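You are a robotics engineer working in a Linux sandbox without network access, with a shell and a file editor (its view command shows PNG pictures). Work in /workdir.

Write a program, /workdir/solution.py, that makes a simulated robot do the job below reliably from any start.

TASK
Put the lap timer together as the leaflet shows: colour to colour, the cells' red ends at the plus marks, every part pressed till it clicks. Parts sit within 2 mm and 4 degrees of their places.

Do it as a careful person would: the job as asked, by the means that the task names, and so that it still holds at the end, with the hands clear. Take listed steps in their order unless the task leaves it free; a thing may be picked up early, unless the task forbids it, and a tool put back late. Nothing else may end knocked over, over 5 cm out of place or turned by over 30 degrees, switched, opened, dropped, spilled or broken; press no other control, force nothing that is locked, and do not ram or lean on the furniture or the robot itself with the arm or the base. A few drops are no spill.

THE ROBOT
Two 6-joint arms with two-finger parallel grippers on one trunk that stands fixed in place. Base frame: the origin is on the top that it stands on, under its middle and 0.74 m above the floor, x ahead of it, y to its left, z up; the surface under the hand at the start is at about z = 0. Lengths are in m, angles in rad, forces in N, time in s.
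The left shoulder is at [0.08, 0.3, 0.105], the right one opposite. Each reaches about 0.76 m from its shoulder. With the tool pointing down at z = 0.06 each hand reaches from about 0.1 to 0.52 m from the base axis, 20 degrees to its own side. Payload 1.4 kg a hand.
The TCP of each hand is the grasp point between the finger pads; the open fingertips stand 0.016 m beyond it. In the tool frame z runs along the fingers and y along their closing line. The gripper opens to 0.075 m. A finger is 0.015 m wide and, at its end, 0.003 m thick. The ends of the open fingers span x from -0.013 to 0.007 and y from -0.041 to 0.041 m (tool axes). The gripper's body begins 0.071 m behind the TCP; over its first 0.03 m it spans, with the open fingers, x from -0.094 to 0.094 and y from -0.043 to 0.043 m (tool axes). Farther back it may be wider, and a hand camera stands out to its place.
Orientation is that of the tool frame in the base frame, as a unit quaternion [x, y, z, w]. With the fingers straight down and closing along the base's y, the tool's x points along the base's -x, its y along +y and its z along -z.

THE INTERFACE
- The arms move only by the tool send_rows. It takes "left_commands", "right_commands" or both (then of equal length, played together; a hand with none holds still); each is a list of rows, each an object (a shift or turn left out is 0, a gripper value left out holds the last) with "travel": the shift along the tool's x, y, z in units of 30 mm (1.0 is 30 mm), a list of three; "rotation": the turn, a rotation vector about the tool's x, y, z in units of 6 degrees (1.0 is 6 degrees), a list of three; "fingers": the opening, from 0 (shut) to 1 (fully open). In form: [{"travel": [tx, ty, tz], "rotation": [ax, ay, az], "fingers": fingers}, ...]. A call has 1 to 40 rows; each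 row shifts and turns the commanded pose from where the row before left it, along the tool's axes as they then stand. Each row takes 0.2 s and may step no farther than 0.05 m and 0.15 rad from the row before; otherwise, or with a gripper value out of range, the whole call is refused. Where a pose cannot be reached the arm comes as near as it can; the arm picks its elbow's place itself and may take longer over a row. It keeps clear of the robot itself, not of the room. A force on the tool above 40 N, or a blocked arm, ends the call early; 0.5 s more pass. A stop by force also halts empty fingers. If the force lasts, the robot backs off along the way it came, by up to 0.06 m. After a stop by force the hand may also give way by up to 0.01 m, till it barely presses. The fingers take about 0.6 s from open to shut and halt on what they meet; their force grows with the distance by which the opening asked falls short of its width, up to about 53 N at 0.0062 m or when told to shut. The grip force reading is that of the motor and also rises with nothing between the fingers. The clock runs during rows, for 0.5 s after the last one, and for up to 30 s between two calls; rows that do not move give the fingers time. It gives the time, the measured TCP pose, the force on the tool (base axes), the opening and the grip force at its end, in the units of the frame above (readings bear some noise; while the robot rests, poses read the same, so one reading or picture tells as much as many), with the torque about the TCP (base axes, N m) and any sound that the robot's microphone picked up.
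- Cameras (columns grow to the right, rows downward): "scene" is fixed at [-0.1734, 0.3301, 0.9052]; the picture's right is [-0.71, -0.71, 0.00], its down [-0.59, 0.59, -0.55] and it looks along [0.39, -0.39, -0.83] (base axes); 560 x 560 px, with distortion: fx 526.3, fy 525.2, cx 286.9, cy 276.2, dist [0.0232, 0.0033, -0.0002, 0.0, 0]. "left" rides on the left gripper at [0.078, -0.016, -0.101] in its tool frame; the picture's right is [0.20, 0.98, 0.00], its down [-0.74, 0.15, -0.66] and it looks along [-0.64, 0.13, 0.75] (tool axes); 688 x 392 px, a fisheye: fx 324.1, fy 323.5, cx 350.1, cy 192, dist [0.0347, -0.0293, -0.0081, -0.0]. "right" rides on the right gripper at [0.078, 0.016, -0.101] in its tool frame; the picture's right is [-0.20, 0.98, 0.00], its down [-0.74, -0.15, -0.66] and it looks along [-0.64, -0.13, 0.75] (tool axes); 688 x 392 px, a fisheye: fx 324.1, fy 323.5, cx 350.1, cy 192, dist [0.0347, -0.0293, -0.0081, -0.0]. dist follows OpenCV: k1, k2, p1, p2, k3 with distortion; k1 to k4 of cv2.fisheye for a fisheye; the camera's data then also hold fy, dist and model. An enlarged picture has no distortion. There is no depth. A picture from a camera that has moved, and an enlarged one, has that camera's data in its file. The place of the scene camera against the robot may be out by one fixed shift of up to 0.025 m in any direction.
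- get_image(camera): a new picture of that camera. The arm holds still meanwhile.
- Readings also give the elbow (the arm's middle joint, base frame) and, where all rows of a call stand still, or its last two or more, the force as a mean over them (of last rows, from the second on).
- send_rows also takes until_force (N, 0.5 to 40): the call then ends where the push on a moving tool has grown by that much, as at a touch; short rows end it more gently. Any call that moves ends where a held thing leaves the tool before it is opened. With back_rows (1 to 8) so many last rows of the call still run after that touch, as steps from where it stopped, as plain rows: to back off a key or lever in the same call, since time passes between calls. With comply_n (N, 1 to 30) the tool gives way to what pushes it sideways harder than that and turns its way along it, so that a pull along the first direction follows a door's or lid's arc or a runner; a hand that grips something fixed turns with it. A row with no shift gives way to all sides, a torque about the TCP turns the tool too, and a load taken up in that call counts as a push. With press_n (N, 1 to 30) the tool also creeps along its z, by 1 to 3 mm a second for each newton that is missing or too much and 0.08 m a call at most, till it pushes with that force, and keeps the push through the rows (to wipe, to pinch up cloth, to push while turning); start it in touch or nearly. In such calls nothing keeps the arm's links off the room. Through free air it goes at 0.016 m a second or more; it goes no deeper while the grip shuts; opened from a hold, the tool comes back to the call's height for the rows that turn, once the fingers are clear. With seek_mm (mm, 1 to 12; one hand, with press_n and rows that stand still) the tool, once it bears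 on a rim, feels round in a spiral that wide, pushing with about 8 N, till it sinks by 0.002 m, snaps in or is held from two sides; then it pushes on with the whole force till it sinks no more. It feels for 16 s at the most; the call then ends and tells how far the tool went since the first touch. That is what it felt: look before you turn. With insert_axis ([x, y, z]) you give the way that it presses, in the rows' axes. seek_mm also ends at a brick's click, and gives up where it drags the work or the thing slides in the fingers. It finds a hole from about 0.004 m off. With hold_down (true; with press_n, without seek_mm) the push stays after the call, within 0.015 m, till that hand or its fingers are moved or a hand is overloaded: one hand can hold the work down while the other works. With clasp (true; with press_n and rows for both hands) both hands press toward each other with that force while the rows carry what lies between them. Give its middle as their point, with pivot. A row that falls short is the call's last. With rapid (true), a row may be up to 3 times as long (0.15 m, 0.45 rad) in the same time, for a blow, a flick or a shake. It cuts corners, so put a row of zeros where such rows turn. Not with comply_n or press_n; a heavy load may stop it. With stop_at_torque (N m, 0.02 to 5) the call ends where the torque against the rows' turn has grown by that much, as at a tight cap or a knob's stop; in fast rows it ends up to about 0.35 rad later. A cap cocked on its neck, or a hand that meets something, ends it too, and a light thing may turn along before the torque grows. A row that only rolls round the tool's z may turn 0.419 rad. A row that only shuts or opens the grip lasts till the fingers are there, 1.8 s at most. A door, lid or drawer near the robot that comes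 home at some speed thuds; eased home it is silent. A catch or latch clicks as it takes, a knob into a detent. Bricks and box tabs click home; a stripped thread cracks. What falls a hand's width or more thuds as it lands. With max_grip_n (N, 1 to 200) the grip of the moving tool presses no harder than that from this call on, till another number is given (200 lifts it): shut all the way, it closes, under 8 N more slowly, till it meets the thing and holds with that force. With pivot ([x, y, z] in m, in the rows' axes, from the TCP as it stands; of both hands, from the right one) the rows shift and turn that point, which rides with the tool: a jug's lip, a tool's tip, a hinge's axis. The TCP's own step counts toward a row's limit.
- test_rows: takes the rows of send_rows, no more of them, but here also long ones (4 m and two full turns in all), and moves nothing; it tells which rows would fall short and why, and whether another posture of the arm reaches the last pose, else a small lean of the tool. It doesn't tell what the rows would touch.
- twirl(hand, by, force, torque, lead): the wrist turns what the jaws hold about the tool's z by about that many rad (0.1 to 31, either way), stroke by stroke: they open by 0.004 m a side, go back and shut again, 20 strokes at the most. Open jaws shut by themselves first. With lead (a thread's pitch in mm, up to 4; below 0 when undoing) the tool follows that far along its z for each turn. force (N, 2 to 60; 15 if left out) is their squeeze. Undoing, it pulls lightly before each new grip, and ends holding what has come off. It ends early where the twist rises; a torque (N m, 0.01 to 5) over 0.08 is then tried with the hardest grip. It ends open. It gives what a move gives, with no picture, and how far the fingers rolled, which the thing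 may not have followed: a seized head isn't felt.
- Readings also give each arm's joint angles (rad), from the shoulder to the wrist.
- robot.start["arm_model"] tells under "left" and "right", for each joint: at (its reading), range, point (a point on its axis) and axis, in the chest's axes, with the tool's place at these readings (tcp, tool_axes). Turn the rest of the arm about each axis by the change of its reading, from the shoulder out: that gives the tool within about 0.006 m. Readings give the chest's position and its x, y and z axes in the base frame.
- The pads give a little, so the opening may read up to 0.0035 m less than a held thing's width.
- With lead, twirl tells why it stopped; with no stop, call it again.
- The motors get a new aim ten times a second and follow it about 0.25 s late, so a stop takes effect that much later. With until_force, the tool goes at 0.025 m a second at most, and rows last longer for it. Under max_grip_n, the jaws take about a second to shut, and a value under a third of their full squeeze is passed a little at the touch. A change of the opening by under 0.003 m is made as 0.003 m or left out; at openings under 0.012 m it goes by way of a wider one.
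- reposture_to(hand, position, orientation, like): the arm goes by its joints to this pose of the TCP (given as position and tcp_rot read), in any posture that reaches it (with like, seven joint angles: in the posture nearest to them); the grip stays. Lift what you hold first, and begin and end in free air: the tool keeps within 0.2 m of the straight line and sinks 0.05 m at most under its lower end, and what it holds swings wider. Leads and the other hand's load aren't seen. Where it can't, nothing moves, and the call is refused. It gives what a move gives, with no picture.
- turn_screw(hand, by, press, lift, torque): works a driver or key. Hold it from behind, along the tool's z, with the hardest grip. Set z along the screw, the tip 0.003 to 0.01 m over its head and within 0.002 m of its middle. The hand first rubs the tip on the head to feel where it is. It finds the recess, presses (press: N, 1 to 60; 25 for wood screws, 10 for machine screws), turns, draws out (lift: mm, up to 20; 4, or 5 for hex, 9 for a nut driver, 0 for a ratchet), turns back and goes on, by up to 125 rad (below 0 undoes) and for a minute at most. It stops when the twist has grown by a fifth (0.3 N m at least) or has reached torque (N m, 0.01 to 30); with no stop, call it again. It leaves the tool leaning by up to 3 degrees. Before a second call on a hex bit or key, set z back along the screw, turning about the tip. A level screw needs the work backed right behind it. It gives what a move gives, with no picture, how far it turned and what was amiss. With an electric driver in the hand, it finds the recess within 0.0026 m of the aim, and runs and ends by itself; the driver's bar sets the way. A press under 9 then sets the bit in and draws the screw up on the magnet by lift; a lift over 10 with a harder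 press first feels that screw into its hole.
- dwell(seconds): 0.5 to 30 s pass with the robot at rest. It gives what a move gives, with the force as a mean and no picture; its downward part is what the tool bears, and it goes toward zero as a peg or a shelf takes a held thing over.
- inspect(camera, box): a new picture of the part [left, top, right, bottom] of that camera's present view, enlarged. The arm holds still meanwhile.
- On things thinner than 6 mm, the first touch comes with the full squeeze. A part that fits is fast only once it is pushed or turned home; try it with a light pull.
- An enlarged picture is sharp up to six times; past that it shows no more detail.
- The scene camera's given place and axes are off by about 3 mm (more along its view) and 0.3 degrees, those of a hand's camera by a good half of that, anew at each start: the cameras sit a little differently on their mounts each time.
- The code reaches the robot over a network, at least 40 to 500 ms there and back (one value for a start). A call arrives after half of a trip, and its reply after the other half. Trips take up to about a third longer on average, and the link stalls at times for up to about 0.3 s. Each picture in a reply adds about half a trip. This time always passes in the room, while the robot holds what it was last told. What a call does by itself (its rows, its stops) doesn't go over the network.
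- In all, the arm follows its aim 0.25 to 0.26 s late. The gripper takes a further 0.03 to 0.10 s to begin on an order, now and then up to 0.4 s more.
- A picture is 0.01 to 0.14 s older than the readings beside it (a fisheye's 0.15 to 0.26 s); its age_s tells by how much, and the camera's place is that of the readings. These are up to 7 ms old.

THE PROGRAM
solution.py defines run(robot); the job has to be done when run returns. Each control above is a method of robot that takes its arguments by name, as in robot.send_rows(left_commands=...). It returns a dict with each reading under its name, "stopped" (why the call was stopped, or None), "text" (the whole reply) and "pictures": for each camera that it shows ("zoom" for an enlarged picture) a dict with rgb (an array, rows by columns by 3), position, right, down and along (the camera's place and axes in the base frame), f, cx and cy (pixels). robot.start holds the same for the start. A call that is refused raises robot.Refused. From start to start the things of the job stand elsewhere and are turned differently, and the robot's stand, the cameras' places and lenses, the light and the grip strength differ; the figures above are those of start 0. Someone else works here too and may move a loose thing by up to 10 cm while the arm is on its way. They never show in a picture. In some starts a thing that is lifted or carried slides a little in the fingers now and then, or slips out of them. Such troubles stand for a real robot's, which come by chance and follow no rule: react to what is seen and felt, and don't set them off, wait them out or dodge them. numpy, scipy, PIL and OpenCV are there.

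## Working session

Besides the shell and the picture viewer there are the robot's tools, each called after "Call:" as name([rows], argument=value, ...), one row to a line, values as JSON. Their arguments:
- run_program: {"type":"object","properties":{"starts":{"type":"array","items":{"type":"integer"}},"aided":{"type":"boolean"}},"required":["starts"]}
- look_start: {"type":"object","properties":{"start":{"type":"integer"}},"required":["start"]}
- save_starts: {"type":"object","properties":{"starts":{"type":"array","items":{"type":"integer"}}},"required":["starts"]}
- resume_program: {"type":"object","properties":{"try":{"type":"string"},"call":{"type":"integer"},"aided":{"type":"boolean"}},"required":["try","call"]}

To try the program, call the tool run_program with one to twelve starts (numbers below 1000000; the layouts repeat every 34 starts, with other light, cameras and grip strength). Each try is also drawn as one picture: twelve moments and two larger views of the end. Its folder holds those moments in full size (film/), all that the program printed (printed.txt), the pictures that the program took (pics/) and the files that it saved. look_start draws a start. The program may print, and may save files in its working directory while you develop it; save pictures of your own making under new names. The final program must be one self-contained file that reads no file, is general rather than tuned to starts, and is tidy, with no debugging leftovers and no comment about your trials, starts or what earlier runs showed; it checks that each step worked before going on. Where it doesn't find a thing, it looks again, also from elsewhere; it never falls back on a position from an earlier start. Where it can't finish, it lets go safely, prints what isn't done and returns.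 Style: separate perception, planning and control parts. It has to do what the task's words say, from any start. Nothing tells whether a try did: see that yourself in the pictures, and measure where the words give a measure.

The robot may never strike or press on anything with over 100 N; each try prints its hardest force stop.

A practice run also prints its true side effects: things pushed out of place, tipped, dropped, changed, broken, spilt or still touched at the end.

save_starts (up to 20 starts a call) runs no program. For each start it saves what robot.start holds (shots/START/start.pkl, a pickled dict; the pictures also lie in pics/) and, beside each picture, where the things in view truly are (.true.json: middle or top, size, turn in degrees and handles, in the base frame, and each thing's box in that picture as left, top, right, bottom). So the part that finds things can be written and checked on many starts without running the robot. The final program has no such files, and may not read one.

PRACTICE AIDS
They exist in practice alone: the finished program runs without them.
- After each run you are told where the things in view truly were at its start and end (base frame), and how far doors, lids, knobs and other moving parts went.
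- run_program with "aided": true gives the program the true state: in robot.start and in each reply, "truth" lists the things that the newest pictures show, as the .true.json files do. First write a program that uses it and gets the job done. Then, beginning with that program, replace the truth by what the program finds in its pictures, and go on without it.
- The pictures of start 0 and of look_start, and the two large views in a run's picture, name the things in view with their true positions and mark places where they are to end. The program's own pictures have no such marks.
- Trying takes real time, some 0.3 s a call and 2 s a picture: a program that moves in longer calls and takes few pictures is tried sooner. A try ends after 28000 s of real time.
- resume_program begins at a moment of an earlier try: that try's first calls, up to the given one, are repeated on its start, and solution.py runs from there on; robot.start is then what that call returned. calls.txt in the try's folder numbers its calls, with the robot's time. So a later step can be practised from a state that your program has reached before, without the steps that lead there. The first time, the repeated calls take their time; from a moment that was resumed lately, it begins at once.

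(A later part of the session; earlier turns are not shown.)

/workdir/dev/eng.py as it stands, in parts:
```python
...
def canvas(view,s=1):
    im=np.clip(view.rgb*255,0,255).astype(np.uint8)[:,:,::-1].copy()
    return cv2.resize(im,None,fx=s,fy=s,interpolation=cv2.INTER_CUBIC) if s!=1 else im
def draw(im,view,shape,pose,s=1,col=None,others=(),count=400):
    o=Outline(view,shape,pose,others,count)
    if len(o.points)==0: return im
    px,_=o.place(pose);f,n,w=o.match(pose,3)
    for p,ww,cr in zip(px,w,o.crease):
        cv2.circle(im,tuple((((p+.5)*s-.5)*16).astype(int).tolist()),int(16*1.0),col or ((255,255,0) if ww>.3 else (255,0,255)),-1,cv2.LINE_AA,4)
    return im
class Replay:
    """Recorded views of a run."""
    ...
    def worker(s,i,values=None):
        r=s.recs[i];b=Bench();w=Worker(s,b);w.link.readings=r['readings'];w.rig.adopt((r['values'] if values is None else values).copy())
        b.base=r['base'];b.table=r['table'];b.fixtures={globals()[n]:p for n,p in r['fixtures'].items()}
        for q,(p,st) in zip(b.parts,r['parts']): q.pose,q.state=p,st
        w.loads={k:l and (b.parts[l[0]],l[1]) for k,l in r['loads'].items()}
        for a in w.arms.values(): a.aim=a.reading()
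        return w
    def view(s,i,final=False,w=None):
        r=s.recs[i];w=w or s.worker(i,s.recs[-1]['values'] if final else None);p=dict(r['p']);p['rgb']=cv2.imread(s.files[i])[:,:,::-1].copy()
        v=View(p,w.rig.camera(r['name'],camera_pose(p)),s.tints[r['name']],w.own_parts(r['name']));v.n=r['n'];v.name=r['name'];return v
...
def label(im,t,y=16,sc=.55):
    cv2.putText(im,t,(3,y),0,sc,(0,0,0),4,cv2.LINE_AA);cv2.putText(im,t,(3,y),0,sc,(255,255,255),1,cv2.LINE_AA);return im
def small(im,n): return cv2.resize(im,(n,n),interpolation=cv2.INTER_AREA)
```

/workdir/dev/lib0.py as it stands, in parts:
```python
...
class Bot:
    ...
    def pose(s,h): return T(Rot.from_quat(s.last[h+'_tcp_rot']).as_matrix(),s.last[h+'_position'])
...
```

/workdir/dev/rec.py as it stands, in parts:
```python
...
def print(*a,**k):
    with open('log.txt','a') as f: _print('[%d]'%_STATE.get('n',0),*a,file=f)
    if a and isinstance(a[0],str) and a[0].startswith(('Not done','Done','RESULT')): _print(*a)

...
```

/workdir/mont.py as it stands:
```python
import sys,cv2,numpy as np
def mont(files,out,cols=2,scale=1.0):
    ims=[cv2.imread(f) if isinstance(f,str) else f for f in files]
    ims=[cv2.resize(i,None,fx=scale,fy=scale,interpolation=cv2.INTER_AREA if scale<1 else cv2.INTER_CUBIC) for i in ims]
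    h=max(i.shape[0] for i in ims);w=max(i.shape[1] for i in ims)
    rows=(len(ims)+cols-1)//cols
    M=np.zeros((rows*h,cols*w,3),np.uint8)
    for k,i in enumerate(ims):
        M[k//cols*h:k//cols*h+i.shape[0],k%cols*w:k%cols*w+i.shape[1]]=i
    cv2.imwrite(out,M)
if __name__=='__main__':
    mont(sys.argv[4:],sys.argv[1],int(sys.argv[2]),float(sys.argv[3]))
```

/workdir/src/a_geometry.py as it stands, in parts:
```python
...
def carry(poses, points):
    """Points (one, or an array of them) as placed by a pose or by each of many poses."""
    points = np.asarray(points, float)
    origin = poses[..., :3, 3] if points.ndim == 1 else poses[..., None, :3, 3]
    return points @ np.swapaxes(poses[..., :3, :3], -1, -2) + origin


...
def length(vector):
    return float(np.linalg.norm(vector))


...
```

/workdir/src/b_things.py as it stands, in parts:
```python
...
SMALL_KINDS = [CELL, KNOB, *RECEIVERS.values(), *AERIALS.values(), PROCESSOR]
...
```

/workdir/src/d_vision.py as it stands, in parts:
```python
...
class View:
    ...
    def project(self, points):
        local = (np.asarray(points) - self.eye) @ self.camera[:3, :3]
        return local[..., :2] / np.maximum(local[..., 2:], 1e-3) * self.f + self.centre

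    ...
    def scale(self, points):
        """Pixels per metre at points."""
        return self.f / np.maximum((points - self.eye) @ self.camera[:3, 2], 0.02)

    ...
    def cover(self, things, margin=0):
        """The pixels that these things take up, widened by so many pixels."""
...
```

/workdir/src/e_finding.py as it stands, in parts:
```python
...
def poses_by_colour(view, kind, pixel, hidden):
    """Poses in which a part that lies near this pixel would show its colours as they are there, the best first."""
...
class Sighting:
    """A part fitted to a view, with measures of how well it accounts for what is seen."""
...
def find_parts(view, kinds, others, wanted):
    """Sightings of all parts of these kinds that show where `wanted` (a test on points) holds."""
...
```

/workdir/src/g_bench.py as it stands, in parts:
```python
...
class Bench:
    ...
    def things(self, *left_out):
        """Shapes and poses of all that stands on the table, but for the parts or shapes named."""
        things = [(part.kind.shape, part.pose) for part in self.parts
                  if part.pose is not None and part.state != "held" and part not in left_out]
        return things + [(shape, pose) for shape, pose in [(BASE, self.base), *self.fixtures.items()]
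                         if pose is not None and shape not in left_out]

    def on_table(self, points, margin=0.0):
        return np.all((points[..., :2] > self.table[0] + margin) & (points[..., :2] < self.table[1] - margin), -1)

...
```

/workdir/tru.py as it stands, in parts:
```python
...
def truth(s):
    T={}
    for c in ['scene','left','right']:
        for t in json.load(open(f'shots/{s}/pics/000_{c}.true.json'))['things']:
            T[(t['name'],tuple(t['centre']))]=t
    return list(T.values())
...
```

```bash
cd /workdir && cat src/m_worker.py src/n_survey.py dev/rec.py dev/x_common.py dev/x13.py dev/eng.py tru.py
```

```text
# ======================================================================================
# Moving about and looking
# ======================================================================================

def lens_box(picture, local):
    """The box in a camera's own picture that holds points given in the camera's axes."""
    radius = np.maximum(np.hypot(local[:, 0], local[:, 1]), 1e-9)
    angle = np.minimum(np.arctan2(radius, local[:, 2]), 1.2)
    reach = picture["f"] * (angle if picture["model"] == "fisheye" else np.tan(angle))
    pixels = local[:, :2] * (reach / radius)[:, None] + (picture["cx"], picture["cy"])
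    size = np.array(picture["rgb"].shape[1::-1])
    middle = np.clip((pixels.min(0) + pixels.max(0)) / 2, 20, size - 20)
    half = np.maximum(np.ptp(pixels, axis=0) / 2, size[0] / 12)
    return np.r_[np.maximum(middle - half, 0), np.minimum(middle + half, size)].astype(int).tolist()


class Worker:
    """Both arms and all cameras. One arm works at a time, while the other rests."""

    def __init__(self, robot, bench):
        self.link, self.rig, self.bench = Link(robot), Rig(robot.start), bench
        self.arms = {side: Arm(self.link, self.rig, side) for side in MIRROR}
        self.lenses = robot.start["pictures"]
        self.tints = {name: [] for name in self.lenses}
        self.loads = dict.fromkeys(MIRROR)  # for each hand None, or the part it holds and its pose in the tool

    def space(self, side, terrain=None):
        """The room that an arm has while the other one rests."""
        other = self.arms["left" if side == "right" else "right"]
        terrain = terrain or Terrain(self.bench.things() + STANDS, self.bench.table)
        return Space(self.arms[side].build, terrain, POST + arm_bars(other.build, RESTING))

    def go(self, side, joints, opening=None):
        """Bring an arm to a posture by a free way."""
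        for other in self.arms.values():
            if other.side != side and np.abs(other.joints() - RESTING).max() > 0.15:
                self.travel(other.side, RESTING)
        self.travel(side, joints, opening)

    def travel(self, side, joints, opening=None):
        arm, load = self.arms[side], self.loads[side]
        probes = load and carry(load[1], shape_probes(load[0].kind.shape))
        width = round(arm.width() if load else max(arm.opening, opening or 0), 3)
        for path in itertools.islice(self.space(side).paths(arm.joints(), joints, width, probes), 6):
            if arm.can_follow(path):
                return arm.follow(path, opening, 0.7 if load else 1.0)
        raise Trouble(f"no free way for the {side} arm")

    def view(self, name, middle, radius):
        """An enlarged picture of a ball of this radius."""
        lens = self.lenses[name]
        camera = (self.rig.camera(name, camera_pose(lens)) if name == "scene"
                  else self.arms[name].tool() @ self.rig.mounts[name])
        centre = carry(inverse(camera), middle)
        ring = spins(2, evenly(8))[:, :3, 0] @ frame_from(centre, X + 0.1 * Y).T
        picture = self.link.call("inspect", camera=name, box=lens_box(lens, centre + radius * ring))["pictures"]["zoom"]
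        return View(picture, self.rig.camera(name, camera_pose(picture)), self.tints[name], self.own_parts(name))

    def own_parts(self, name):
        """The robot's parts, as they stand in a camera's way."""
        bars, things = list(POST), list(STANDS)
        for side, arm in self.arms.items():
            bars += arm_bars(arm.build, arm.joints())[:2 if side == name else None]
            if side == name:
                things.append((gripper_shape(round(arm.width(), 3)), arm.tool()))
        return things + [bar(*entry) for entry in bars]

    def vantages(self, side, target, distance):
        space = self.space(side)
        screens = [bar(*entry) for entry in zip(*space.bars)] + list(self.bench.fixtures.items())
        return space.viewpoints(self.rig.mounts[side], target, distance, screens)

    def face(self, target, distance, sides=MIRROR, shun=()):
        """Bring a hand's camera over a point, if may be along another line of sight than those to shun."""
        options = []
        for side in sides:
            joints, sights, costs = self.vantages(side, target, distance)
            costs = costs + 0.15 * np.abs(joints - self.arms[side].joints()).sum(1)
            for sight in shun:
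                costs += 3 * np.exp((sights @ sight - 1) / 0.1)
            options += [(costs[i], side, joints[i]) for i in np.argsort(costs)[:40:8]]
        for _, side, joints in sorted(options, key=lambda option: option[0]):
            try:
                self.go(side, joints, FULL_OPENING)
                return side
            except Trouble:
                continue
        raise Trouble("no camera can be brought there")

    def sight_base(self, name):
        """Look at the base and learn from it where the camera truly is; False if it isn't made out."""
        base, fresh = self.bench.base, self.rig.sighted(name) < 2
        view = self.view(name, base[:3, 3], 0.17 if fresh else 0.14)
        guesses = slide_onto(view, BASE, base, (0.15 if fresh else 0.05) * view.f)
        fit = max((Fit([view], BASE, guess, stiffness(30, 8), reach=24, count=700) for guess in guesses),
                  key=lambda fit: fit.quality)
        if fit.quality < 0.55 or fit.count < 150:
            return False
        self.rig.learn(name, view, fit)
        self.bench.base = self.rig.base
        return True

    def calibrate(self, side):
        """Look at the base from postures that differ as much as may be."""
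        taken = []
        while self.rig.sighted(side) < 6:
            joints, _, costs = self.vantages(side, self.bench.base[:3, 3], 0.27 if len(taken) < 2 else 0.2)
            if len(taken) > 14 or not len(joints):
                raise Trouble(f"the {side} camera can't make out the base")
            if taken:
                distances = np.linalg.norm((joints[:, None] - taken) * [2, 1.5, 1.5, 1, 1, 0.7], axis=2)
                costs = costs - 1.5 * np.minimum(distances.min(1), 1.6)
            taken.append(joints[np.argmin(costs)])
            try:
                self.go(side, taken[-1], FULL_OPENING)
            except Trouble:
                continue
            self.sight_base(side)


class Survey:
    """Finds the things on the table, and keeps the bench's record of them up to date."""

    MIDDLE = np.array([0.3, 0, 0])

    def __init__(self, worker):
        self.worker, self.bench = worker, worker.bench

    def begin(self):
        worker, bench = self.worker, self.bench
        worker.go("left", RESTING)
        name = self.find_base()
        for side in sorted(MIRROR, key=lambda side: side != name):
            worker.calibrate(side)
        self.find_leaflet()
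        worker.go("left", RESTING)
        worker.sight_base("scene")
        self.sweep()

    def overviews(self, point, radius):
        """Wide pictures of the surroundings of a point: by the scene camera, then by the hands from several sides."""
        yield "scene", self.worker.view("scene", point, radius)
        sights = []
        for side in [*MIRROR] * 3:
            try:
                self.worker.face(point, 0.38, [side], sights)
            except Trouble:
                continue
            view = self.worker.view(side, point, radius)
            sights.append(unit(point - view.eye))
            yield side, view

    def find_base(self):
        for name, view in self.overviews(self.MIDDLE, 0.36):
            fit = find_marked(view, BASE, [])
            if fit:
                self.bench.base = flat_pose(*fit.pose[:2, 3], heading(fit.pose[:3, 0]))
                return name
        raise Trouble("the timer's base is nowhere to be seen")

    def find_leaflet(self):
        views = []
        for _, view in self.overviews(self.MIDDLE + 0.12 * X, 0.75):
            views.append(view)
            pose = find_leaflet(views, self.bench.things()) if len(views) > 2 else None
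            if pose is not None:
                self.bench.fixtures[LEAFLET] = pose
                break
        for view in views:
            self.bench.measure_table(view)

    def sweep(self):
        """Look the table over with the hands' cameras."""
        bench, tried, sights = self.bench, [], []
        while len(tried) < 24:
            point = bench.least_seen(Terrain(bench.things() + STANDS, bench.table), tried)
            if point is None:
                break
            shun = [sight for sight, other in zip(sights, tried) if length(other - point) < 0.1]
            tried.append(point)
            sights.append(0 * Z)
            try:
                view = self.worker.view(self.worker.face(point, 0.32, shun=shun), point, 0.19)
            except Trouble:
                continue
            sights[-1] = unit(point - view.eye)
            self.take_in(view)

    def take_in(self, view):
        self.bench.measure_table(view)
        self.bench.note_seen(view)
# executed in the namespace of the program: records views, prints calls
import pickle as _pk,time as _time,os as _os,json as _json
_LOG=[];_STATE={}
import re as _re,builtins as _b
_print=_b.print
def print(*a,**k):
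    with open('log.txt','a') as f: _print('[%d]'%_STATE.get('n',0),*a,file=f)
    if a and isinstance(a[0],str) and a[0].startswith(('Not done','Done','RESULT')): _print(*a)

def _clean(r): return {k:v for k,v in r.items() if k not in('pictures','truth','arm_model','text')}
def _shp(s):
    return s
_call=Link.call
def _rec_call(self,control,**a):
    r=_call(self,control,**a);_STATE['n']=_STATE.get('n',0)+1;_STATE['last']=r
    extra=[l for l in r['text'].splitlines() if not l.startswith(('time_s','left_','right_','chest','left joints','right joints','truth','every row','{','[',' ')) and control not in('inspect','get_image')]
    if extra: print('   %s: %s'%(control,' | '.join(_re.sub(r'(, \d+){3,}','..',e)[:200] for e in extra[:4])))
    return r
Link.call=_rec_call
_view=Worker.view
def _rec_view(self,name,middle,radius):
    v=_view(self,name,middle,radius);r=_STATE['last'];p=r['pictures']['zoom']
    v.n=_STATE['n']
    rec=dict(n=v.n,name=name,p={k:x for k,x in p.items() if k!='rgb'},readings=_clean(self.link.readings),values=self.rig.values.copy(),truth=r.get('truth'),middle=np.array(middle),radius=radius,
      tag=_STATE.get('tag'),base=self.bench.base,table=self.bench.table,fixtures={n:self.bench.fixtures[globals()[n]] for n in('LEAFLET','PEG_BLOCK','CELL_REST') if globals()[n] in self.bench.fixtures},
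      parts=[(q.pose,q.state) for q in self.bench.parts],loads={s:l and (self.bench.parts.index(l[0]),l[1]) for s,l in self.loads.items()})
    with open('views.pkl','ab') as f: _pk.dump(rec,f)
    return v
Worker.view=_rec_view
def save_start(robot):
    _pk.dump({k:v for k,v in robot.start.items()},open('start.pkl','wb'))
exec(open('/workdir/dev/rec.py').read())
np.set_printoptions(suppress=True,linewidth=160,precision=3)
def tpose(t): return flat_pose(*t['centre'][:2],t['yaw']*DEG)
def tfind(name):
    return [t for t in _STATE['last'].get('truth') or [] if t['name']==name]
def run(robot):
    save_start(robot);bench=Bench();w=Worker(robot,bench);s=Survey(w);t0=_time.process_time()
    for n in ('find_base','find_leaflet','sweep'):
        def wrap(f,n=n):
            def g(*a,**k):
                _STATE['tag']=n;r=f(*a,**k);_STATE['tag']='cal';print(n,r,'cpu %.0f'%(_time.process_time()-t0),w.link.readings['time_s']);return r
            return g
        setattr(s,n,wrap(getattr(s,n)))
    s.begin()
    print('RESULT',bench.table.ravel(),bench.base[:2,3],[p[:2,3] for p in bench.fixtures.values()])
import sys,glob,os,pickle,json,time
sys.path.insert(0,'/workdir')
for _f in sorted(glob.glob('/workdir/src/[a-y]_*.py')): exec(compile(open(_f).read(),_f,'exec'))
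from mont import mont
np.set_printoptions(suppress=True,linewidth=160,precision=3)
def cam_of(p):
    R=np.array([p['right'],p['down'],p['along']]).T
    u,_,v=np.linalg.svd(R);return pose_of(u@v,p['position'])
def tcp_of(last,h): return pose_of(Rotation.from_quat(last[h+'_tcp_rot']).as_matrix(),last[h+'_position'])
def loadrun(d):
    d='/workdir/runs/'+d
    L=pickle.load(open(d+'/log.pkl','rb'));F=sorted(f for f in glob.glob(d+'/pics/*.png') if not os.path.basename(f).startswith('000'))
    assert len(L)==len(F),(len(L),len(F))
    for l,f in zip(L,F): l['p']['rgb']=cv2.imread(f)[:,:,::-1].copy();l['file']=f
    return L
def gains_of(d,c): return white_balance(cv2.imread(f'/workdir/runs/{d}/pics/000_{c}.png')[:,:,::-1])
def canvas(view,s=1):
    im=np.clip(view.rgb*255,0,255).astype(np.uint8)[:,:,::-1].copy()
    return cv2.resize(im,None,fx=s,fy=s,interpolation=cv2.INTER_CUBIC) if s!=1 else im
def draw(im,view,shape,pose,s=1,col=None,others=(),count=400):
    o=Outline(view,shape,pose,others,count)
    if len(o.points)==0: return im
    px,_=o.place(pose);f,n,w=o.match(pose,3)
    for p,ww,cr in zip(px,w,o.crease):
        cv2.circle(im,tuple((((p+.5)*s-.5)*16).astype(int).tolist()),int(16*1.0),col or ((255,255,0) if ww>.3 else (255,0,255)),-1,cv2.LINE_AA,4)
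    return im
class Replay:
    """Recorded views of a run."""
    def __init__(s,d):
        s.d=d=d if d.startswith('/') else '/workdir/runs/'+d;s.start=pickle.load(open(d+'/start.pkl','rb'));s.recs=[]
        with open(d+'/views.pkl','rb') as f:
            while True:
                try: s.recs.append(pickle.load(f))
                except EOFError: break
        s.files=sorted(glob.glob(d+'/pics/*_zoom.png'),key=lambda f:int(os.path.basename(f).split('_')[0]))
        s.tints={c:[] for c in('scene','left','right')};s.layout=int(d.split('start')[-1])%34
    def worker(s,i,values=None):
        r=s.recs[i];b=Bench();w=Worker(s,b);w.link.readings=r['readings'];w.rig.adopt((r['values'] if values is None else values).copy())
        b.base=r['base'];b.table=r['table'];b.fixtures={globals()[n]:p for n,p in r['fixtures'].items()}
        for q,(p,st) in zip(b.parts,r['parts']): q.pose,q.state=p,st
        w.loads={k:l and (b.parts[l[0]],l[1]) for k,l in r['loads'].items()}
        for a in w.arms.values(): a.aim=a.reading()
        return w
    def view(s,i,final=False,w=None):
        r=s.recs[i];w=w or s.worker(i,s.recs[-1]['values'] if final else None);p=dict(r['p']);p['rgb']=cv2.imread(s.files[i])[:,:,::-1].copy()
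        v=View(p,w.rig.camera(r['name'],camera_pose(p)),s.tints[r['name']],w.own_parts(r['name']));v.n=r['n'];v.name=r['name'];return v
    def find(s,n): return [r['n'] for r in s.recs].index(n)
def label(im,t,y=16,sc=.55):
    cv2.putText(im,t,(3,y),0,sc,(0,0,0),4,cv2.LINE_AA);cv2.putText(im,t,(3,y),0,sc,(255,255,255),1,cv2.LINE_AA);return im
def small(im,n): return cv2.resize(im,(n,n),interpolation=cv2.INTER_AREA)
import json,glob,numpy as np
def truth(s):
    T={}
    for c in ['scene','left','right']:
        for t in json.load(open(f'shots/{s}/pics/000_{c}.true.json'))['things']:
            T[(t['name'],tuple(t['centre']))]=t
    return list(T.values())
if __name__=='__main__':
    from collections import defaultdict
    D=defaultdict(list)
    for s in range(40):
        T=truth(s)
        print(s,len(T),json.load(open(f'shots/{s}/pics/000_scene.json'))['position'])
        for t in T: D[t['name']].append((s,t))
    for n in sorted(D):
        print(n)
        for s,t in D[n]: print('  ',s,t['centre'],t['size'],t['yaw'],t['tilt'],t['foot_top_z'],{k:v for k,v in t.items() if k not in('name','centre','size','yaw','tilt','foot_top_z','box')} or '')
```

View /workdir/start0/pics/000_scene.png

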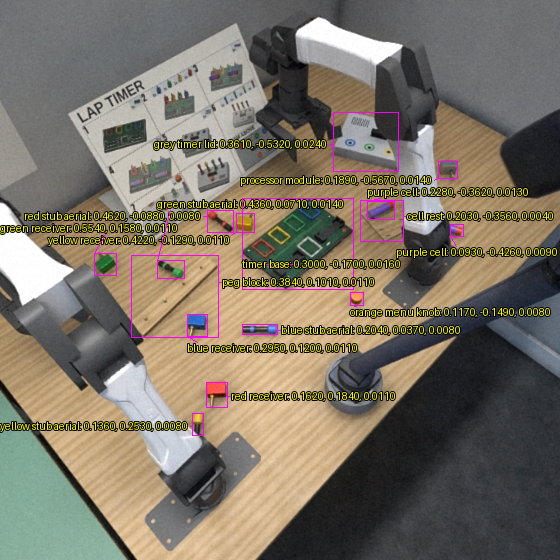

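```bash
cd /workdir && cat > dev/f5.py <<'EOF'
exec(open('/workdir/dev/eng.py').read())
from tru import truth
import os;os.chdir('/workdir')
R=Replay(sys.argv[1]);T=truth(R.layout)
for t in T: print(t['name'],t['centre'],t['yaw'],t['tilt'])
ims=[]
for i,r in enumerate(R.recs):
    v=R.view(i)
    if r['tag']!='sweep': continue
    w=R.worker(i);b=w.bench;t0=time.time()
    S=find_parts(v,SMALL_KINDS,b.things(),lambda p:b.on_table(p))
    im=canvas(v)
    out=[]
    for s in S:
        draw(im,v,s.kind.shape,s.pose);m=carry(s.pose,s.kind.shape.middle)
        d,tt=min(((length(m[:2]-t['centre'][:2]),t) for t in T),key=lambda e:e[0])
        out.append('%s->%s %.0fmm q%.2f f%.2f sh%.2f'%(s.kind.name,tt['name'],d*1e3,s.fit.quality,s.fill,s.share))
    print(i,v.size,'%.1fs'%(time.time()-t0),out)
    ims.append(label(small(im,480),str(i)))
for k in range(0,len(ims),12):
    g=ims[k:k+12];g+=[g[0]*0]*(12-len(g))
    cv2.imwrite(f'v/f5_{k//12}.png',np.vstack([np.hstack(g[j:j+4]) for j in (0,4,8)]))
EOF
python dev/f5.py 014_start5
```

```text
red receiver [0.2, 0.093, 0.011] -61.0 90
yellow receiver [0.178, 0.233, 0.011] -107.0 90
green receiver [0.443, 0.046, 0.011] 9.0 90
blue receiver [0.101, -0.082, 0.011] -3.0 90
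purple cell [0.196, -0.383, 0.009] -154.0 2
purple cell [0.318, -0.519, 0.009] -94.0 0
processor module [0.447, -0.247, 0.014] 56.0 90
grey timer lid [0.511, -0.513, 0.024] -59.0 0
red stub aerial [0.317, 0.048, 0.008] -179.0 88
yellow stub aerial [0.457, -0.002, 0.008] 18.0 88
green stub aerial [0.111, -0.134, 0.008] 159.0 88
blue stub aerial [0.328, 0.192, 0.008] -163.0 88
orange menu knob [0.191, -0.617, 0.008] 30.0 0
cell rest [0.289, -0.409, 0.004] -94.0 0
timer base [0.3, -0.17, 0.016] -90.0 0
peg block [0.38, 0.082, 0.011] -90.0 0
17 [688 688] 6.8s ['cell->purple cell 3mm q0.99 f0.95 sh1.00', 'cell->purple cell 5mm q0.97 f0.95 sh0.63']
18 [688 688] 10.0s ['green receiver->green receiver 2mm q0.76 f0.82 sh1.00', 'red receiver->red receiver 3mm q0.84 f0.84 sh1.00', 'yellow receiver->yellow receiver 3mm q0.63 f0.78 sh1.00', 'blue aerial->blue stub aerial 2mm q0.89 f0.87 sh1.00', 'red aerial->red stub aerial 3mm q0.95 f0.94 sh0.63']
19 [688 688] 0.3s []
20 [688 688] 6.3s ['red receiver->red receiver 2mm q0.97 f0.91 sh1.00', 'green aerial->green stub aerial 0mm q0.93 f0.90 sh1.00']
21 [688 688] 4.4s []
22 [688 688] 9.2s []
23 [688 688] 4.0s ['green receiver->green receiver 3mm q0.72 f0.81 sh1.00', 'red aerial->red stub aerial 3mm q0.89 f0.81 sh1.00', 'yellow aerial->yellow stub aerial 2mm q0.83 f0.92 sh1.00']
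24 [688 688] 15.0s ['yellow receiver->yellow receiver 4mm q0.78 f0.86 sh0.96']
25 [688 688] 1.1s ['cell->purple cell 2mm q0.88 f0.82 sh1.00', 'cell->purple cell 3mm q0.86 f0.77 sh1.00']
26 [688 688] 5.5s ['red receiver->red receiver 2mm q0.94 f0.89 sh1.00']
27 [688 688] 1.8s ['green aerial->green stub aerial 3mm q0.61 f0.88 sh0.69']
28 [688 688] 9.7s ['cell->purple cell 5mm q1.00 f0.95 sh0.50']
29 [688 688] 1.9s ['knob->orange menu knob 3mm q1.00 f0.88 sh1.00']
30 [688 688] 0.4s []
31 [688 688] 1.3s ['cell->purple cell 4mm q0.90 f0.92 sh1.00', 'knob->orange menu knob 3mm q0.82 f0.84 sh1.00']
32 [688 688] 10.9s ['yellow receiver->yellow receiver 7mm q0.60 f0.73 sh1.00']
33 [688 688] 0.3s []
34 [688 688] 11.8s ['blue aerial->blue stub aerial 5mm q0.90 f0.79 sh0.88']
35 [688 688] 0.2s []
36 [688 688] 0.2s []
37 [688 688] 2.2s ['blue receiver->blue receiver 3mm q0.63 f0.75 sh1.00', 'green aerial->green stub aerial 2mm q0.81 f0.86 sh1.00']
38 [688 688] 3.8s ['cell->purple cell 5mm q0.84 f0.75 sh1.00', 'cell->purple cell 10mm q0.69 f0.85 sh0.61', 'processor->processor module 2mm q0.70 f0.80 sh1.00']
39 [688 688] 6.3s ['cell->purple cell 1mm q0.97 f0.92 sh0.98', 'cell->purple cell 14mm q0.82 f0.85 sh0.65', 'green aerial->green stub aerial 2mm q0.88 f0.85 sh1.00', 'knob->orange menu knob 2mm q1.00 f0.91 sh0.44']
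40 [688 688] 6.6s ['red receiver->red receiver 2mm q0.98 f0.90 sh1.00', 'blue receiver->blue receiver 20mm q0.87 f0.93 sh0.45', 'red aerial->red stub aerial 0mm q0.85 f0.91 sh1.00']
```

View /workdir/v/f5_0.png

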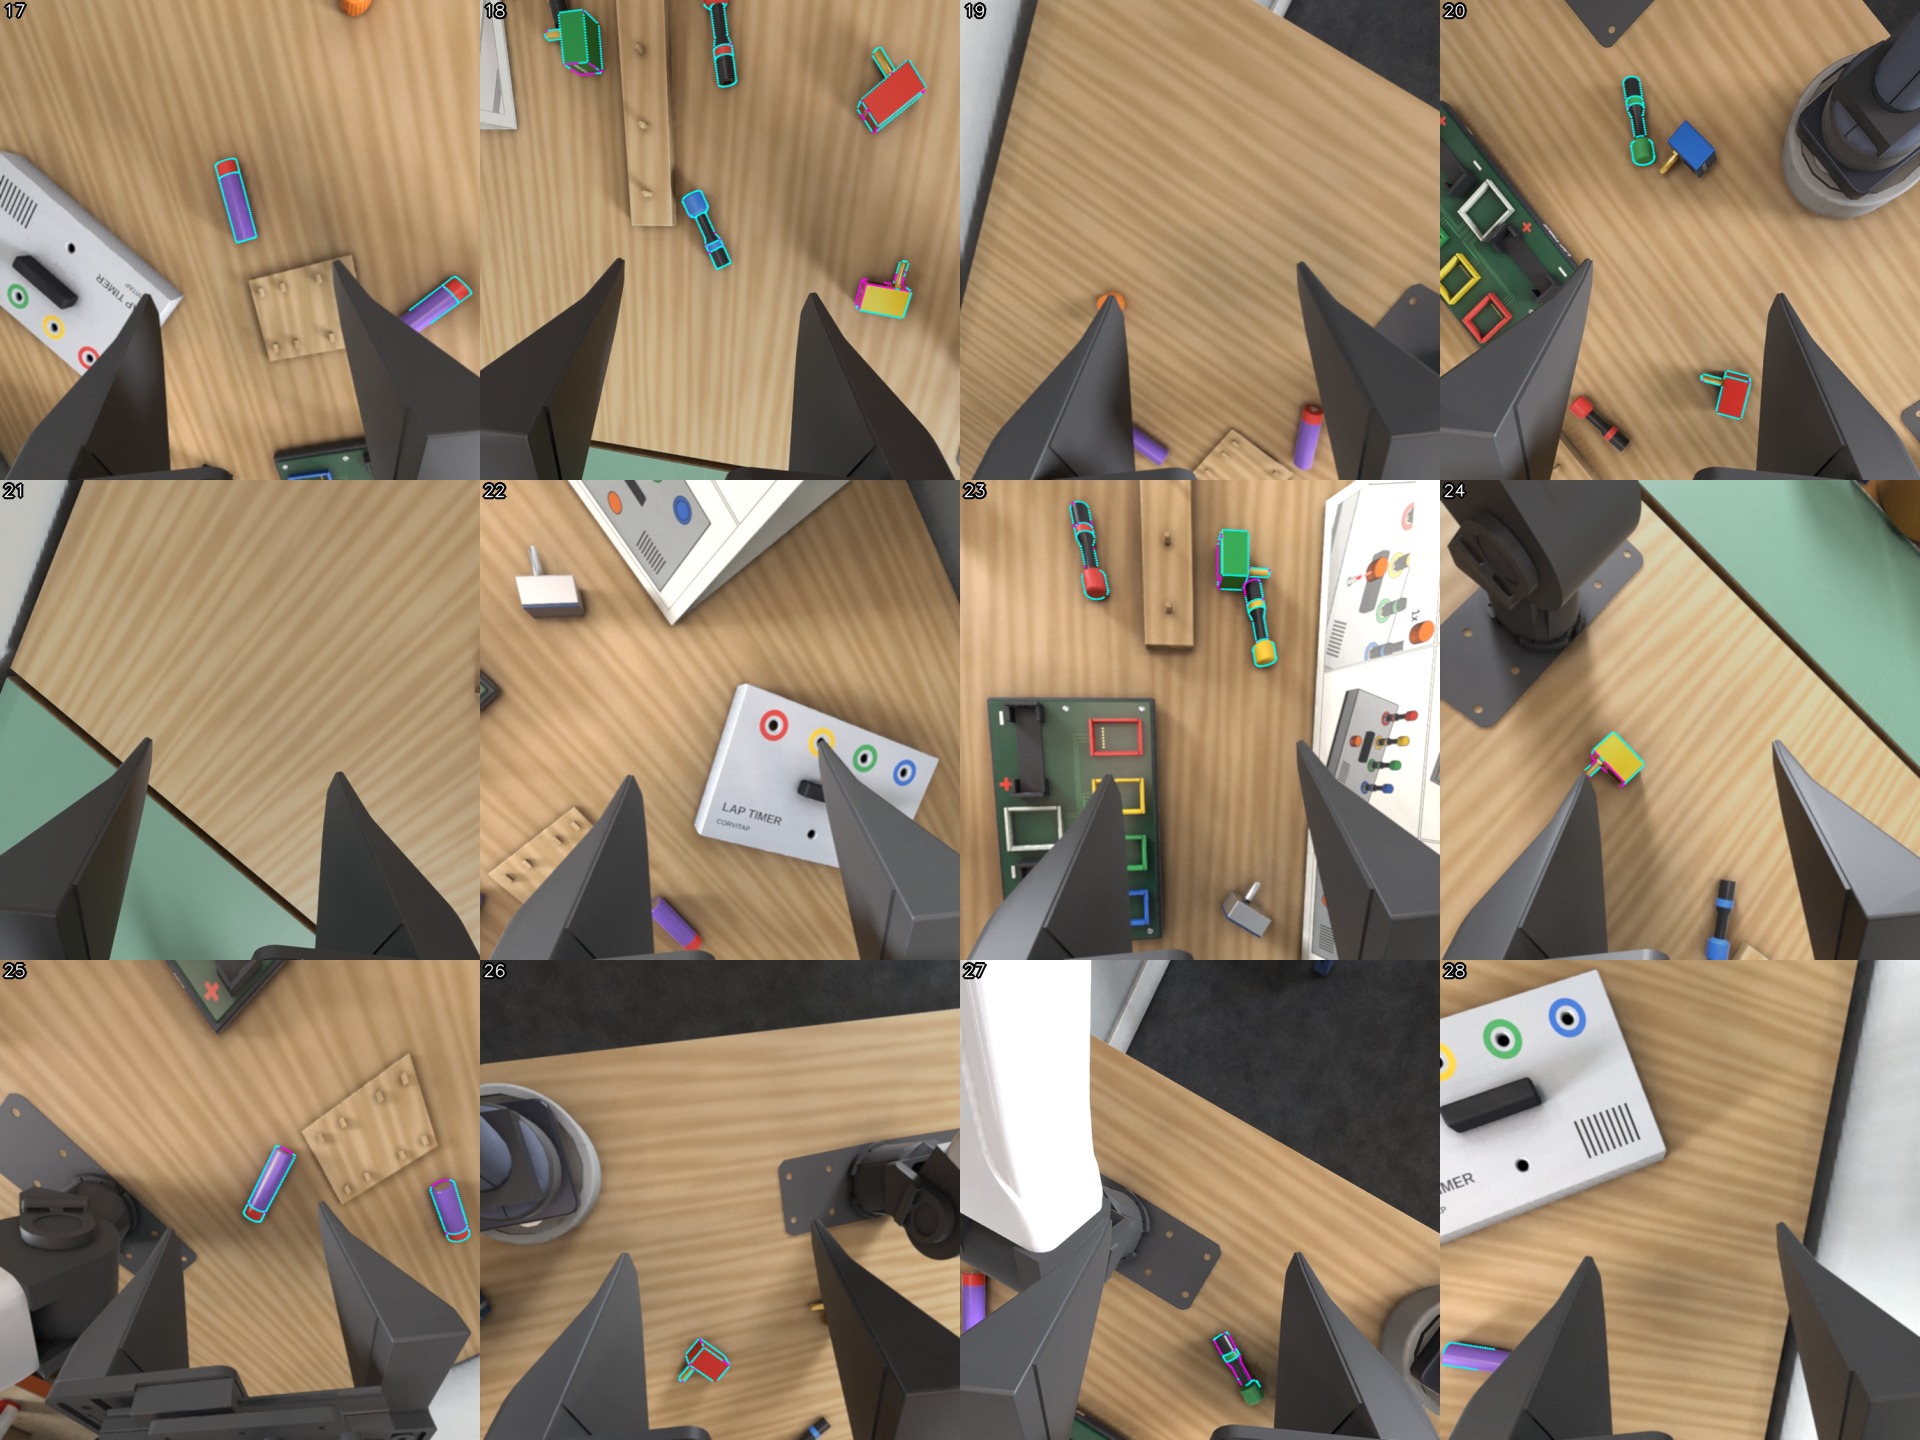

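View /workdir/v/f5_1.png

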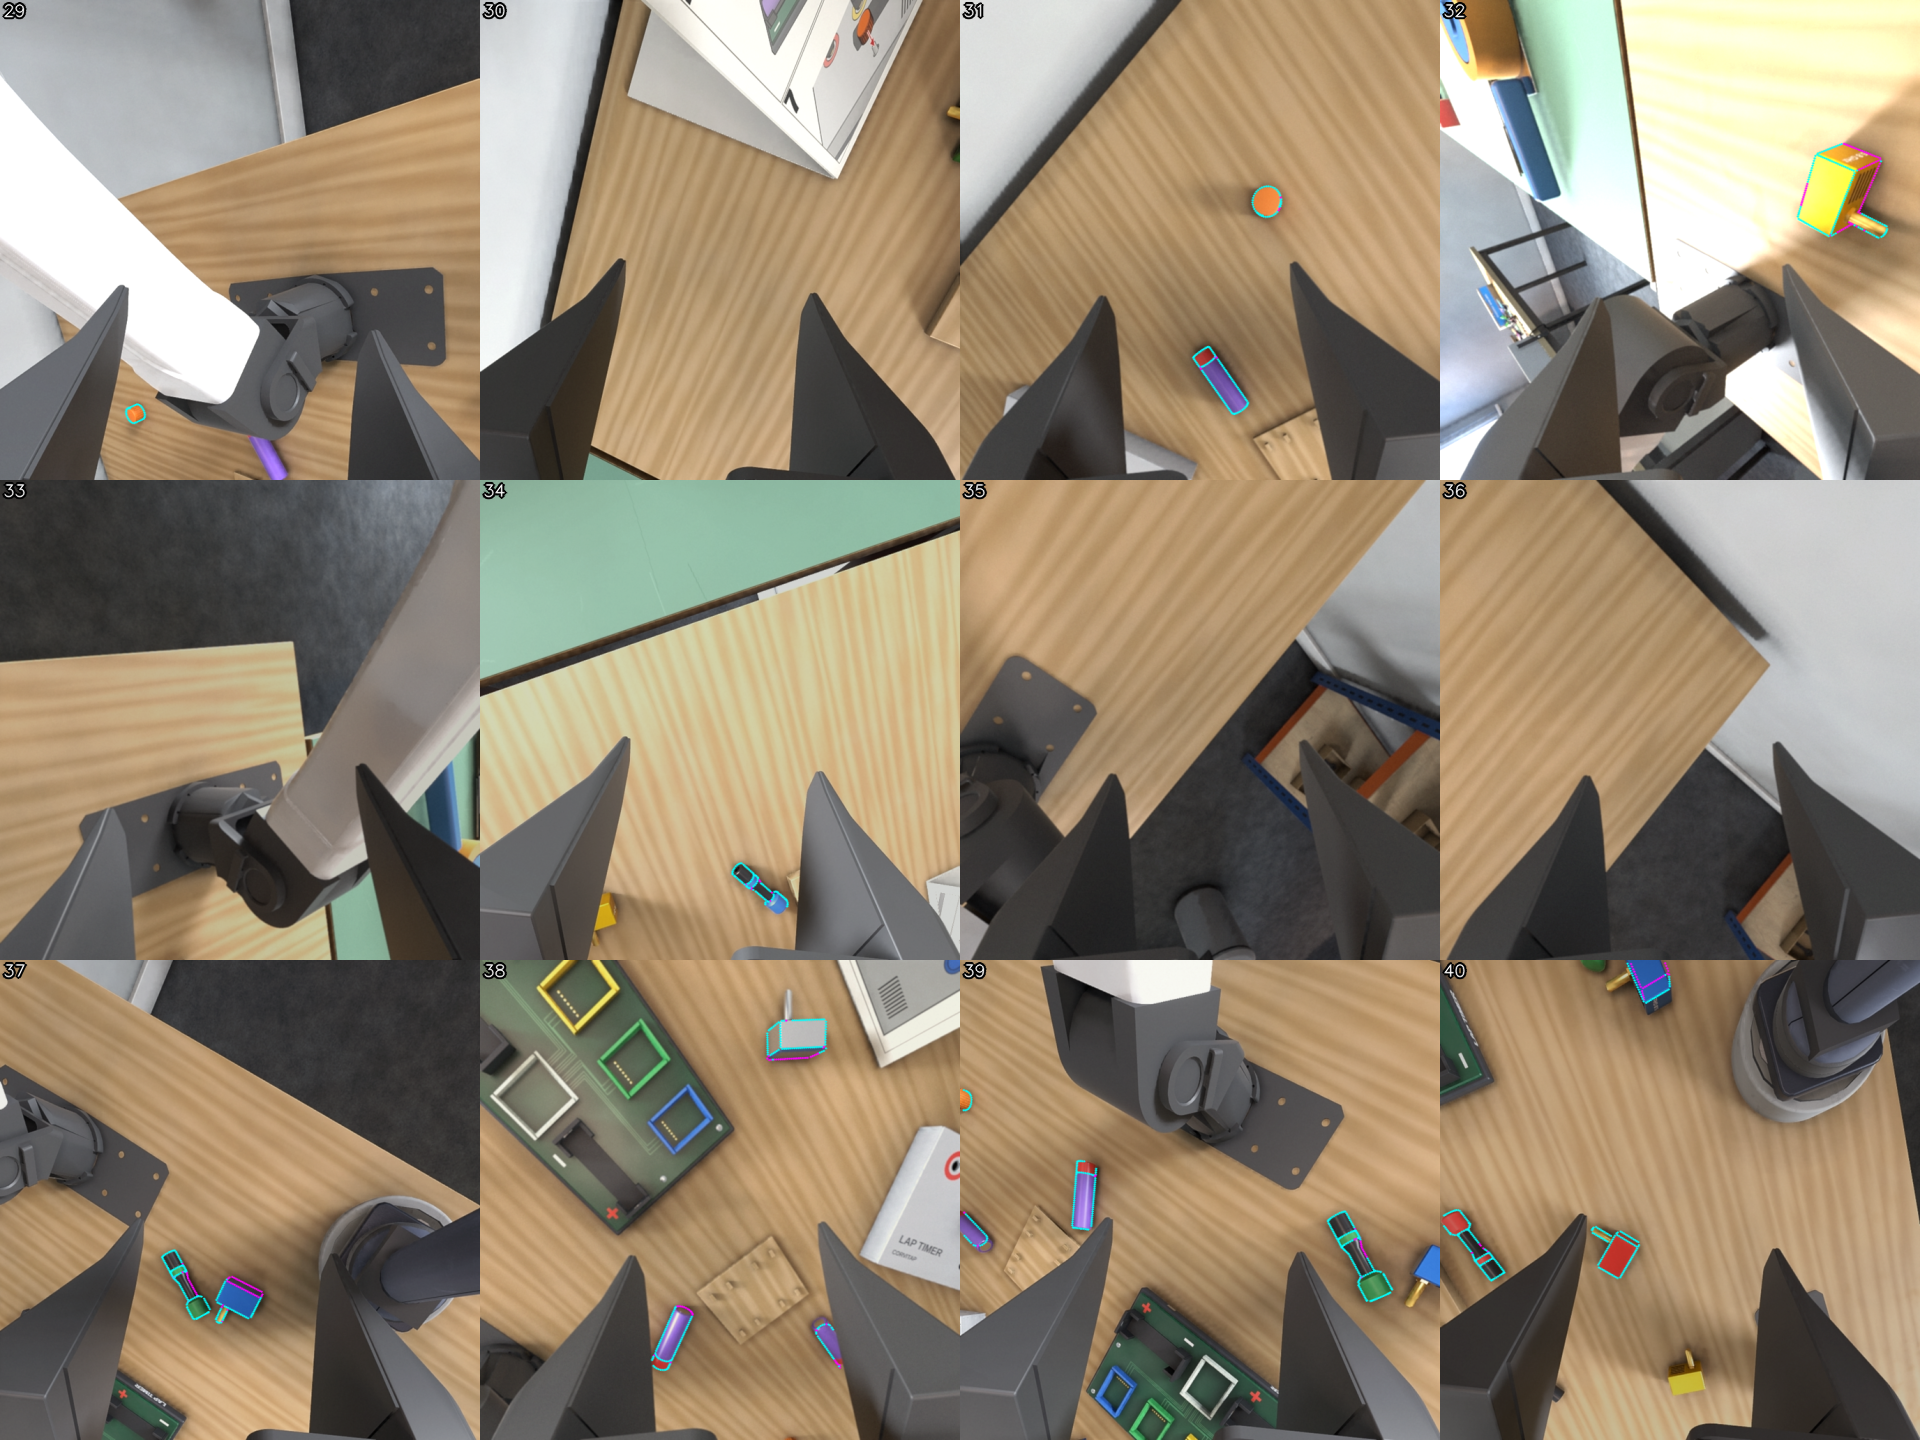

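```bash
cd /workdir && cat > dev/f6.py <<'EOF'
exec(open('/workdir/dev/eng.py').read())
from tru import truth
import os;os.chdir('/workdir')
KN={k.name:k for k in SMALL_KINDS}
rows=[]
for arg in sys.argv[1:]:
    run,i,kn,tn=(arg.split(':')+[None])[:4];i=int(i);R=Replay(run);T=truth(R.layout)
    for j in range(i): 
        if R.recs[j]['name']==R.recs[i]['name']: R.view(j)
    v=R.view(i);b=R.worker(i).bench;kind=KN[kn.replace('_',' ')]
    t=[t for t in T if all(w in t['name'] for w in kn.split('_'))][int(tn or 0)]
    px=v.project(np.array(t['centre']));hidden=v.cover(b.things()+v.blockers)
    G=poses_by_colour(v,kind,px,hidden);S=[Sighting(v,kind,g,b.things()) for g in G[:14]]
    order=sorted(range(len(S)),key=lambda k:-S[k].merit)
    row=[];h=int(0.04*v.scale(np.array(t['centre'])))
    for k in [None]+order[:5]:
        im=canvas(v,3)
        if k is not None:
            s=S[k];draw(im,v,kind.shape,s.pose,3)
        im=cv2.getRectSubPix(im,(6*h,6*h),tuple((px*3).tolist()));im=small(im,300)
        if k is not None: label(im,'#%d m%.0f q%.2f f%.2f'%(k,s.merit,s.fit.quality,s.fill),sc=.5);label(im,'up%s z%.0f'%(s.pose[2,:3].round(1),1e3*carry(s.pose,kind.shape.middle)[2]),34,.45)
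        row.append(im)
    row+=[row[0]*0]*(6-len(row))
    rows.append(np.hstack(row))
cv2.imwrite('v/f6.png',np.vstack(rows))
EOF
python dev/f6.py 014_start5:20:blue_receiver 014_start5:18:green_receiver 014_start5:22:processor 014_start5:23:processor 014_start5:18:yellow_receiver
```

```text
(no output)
```

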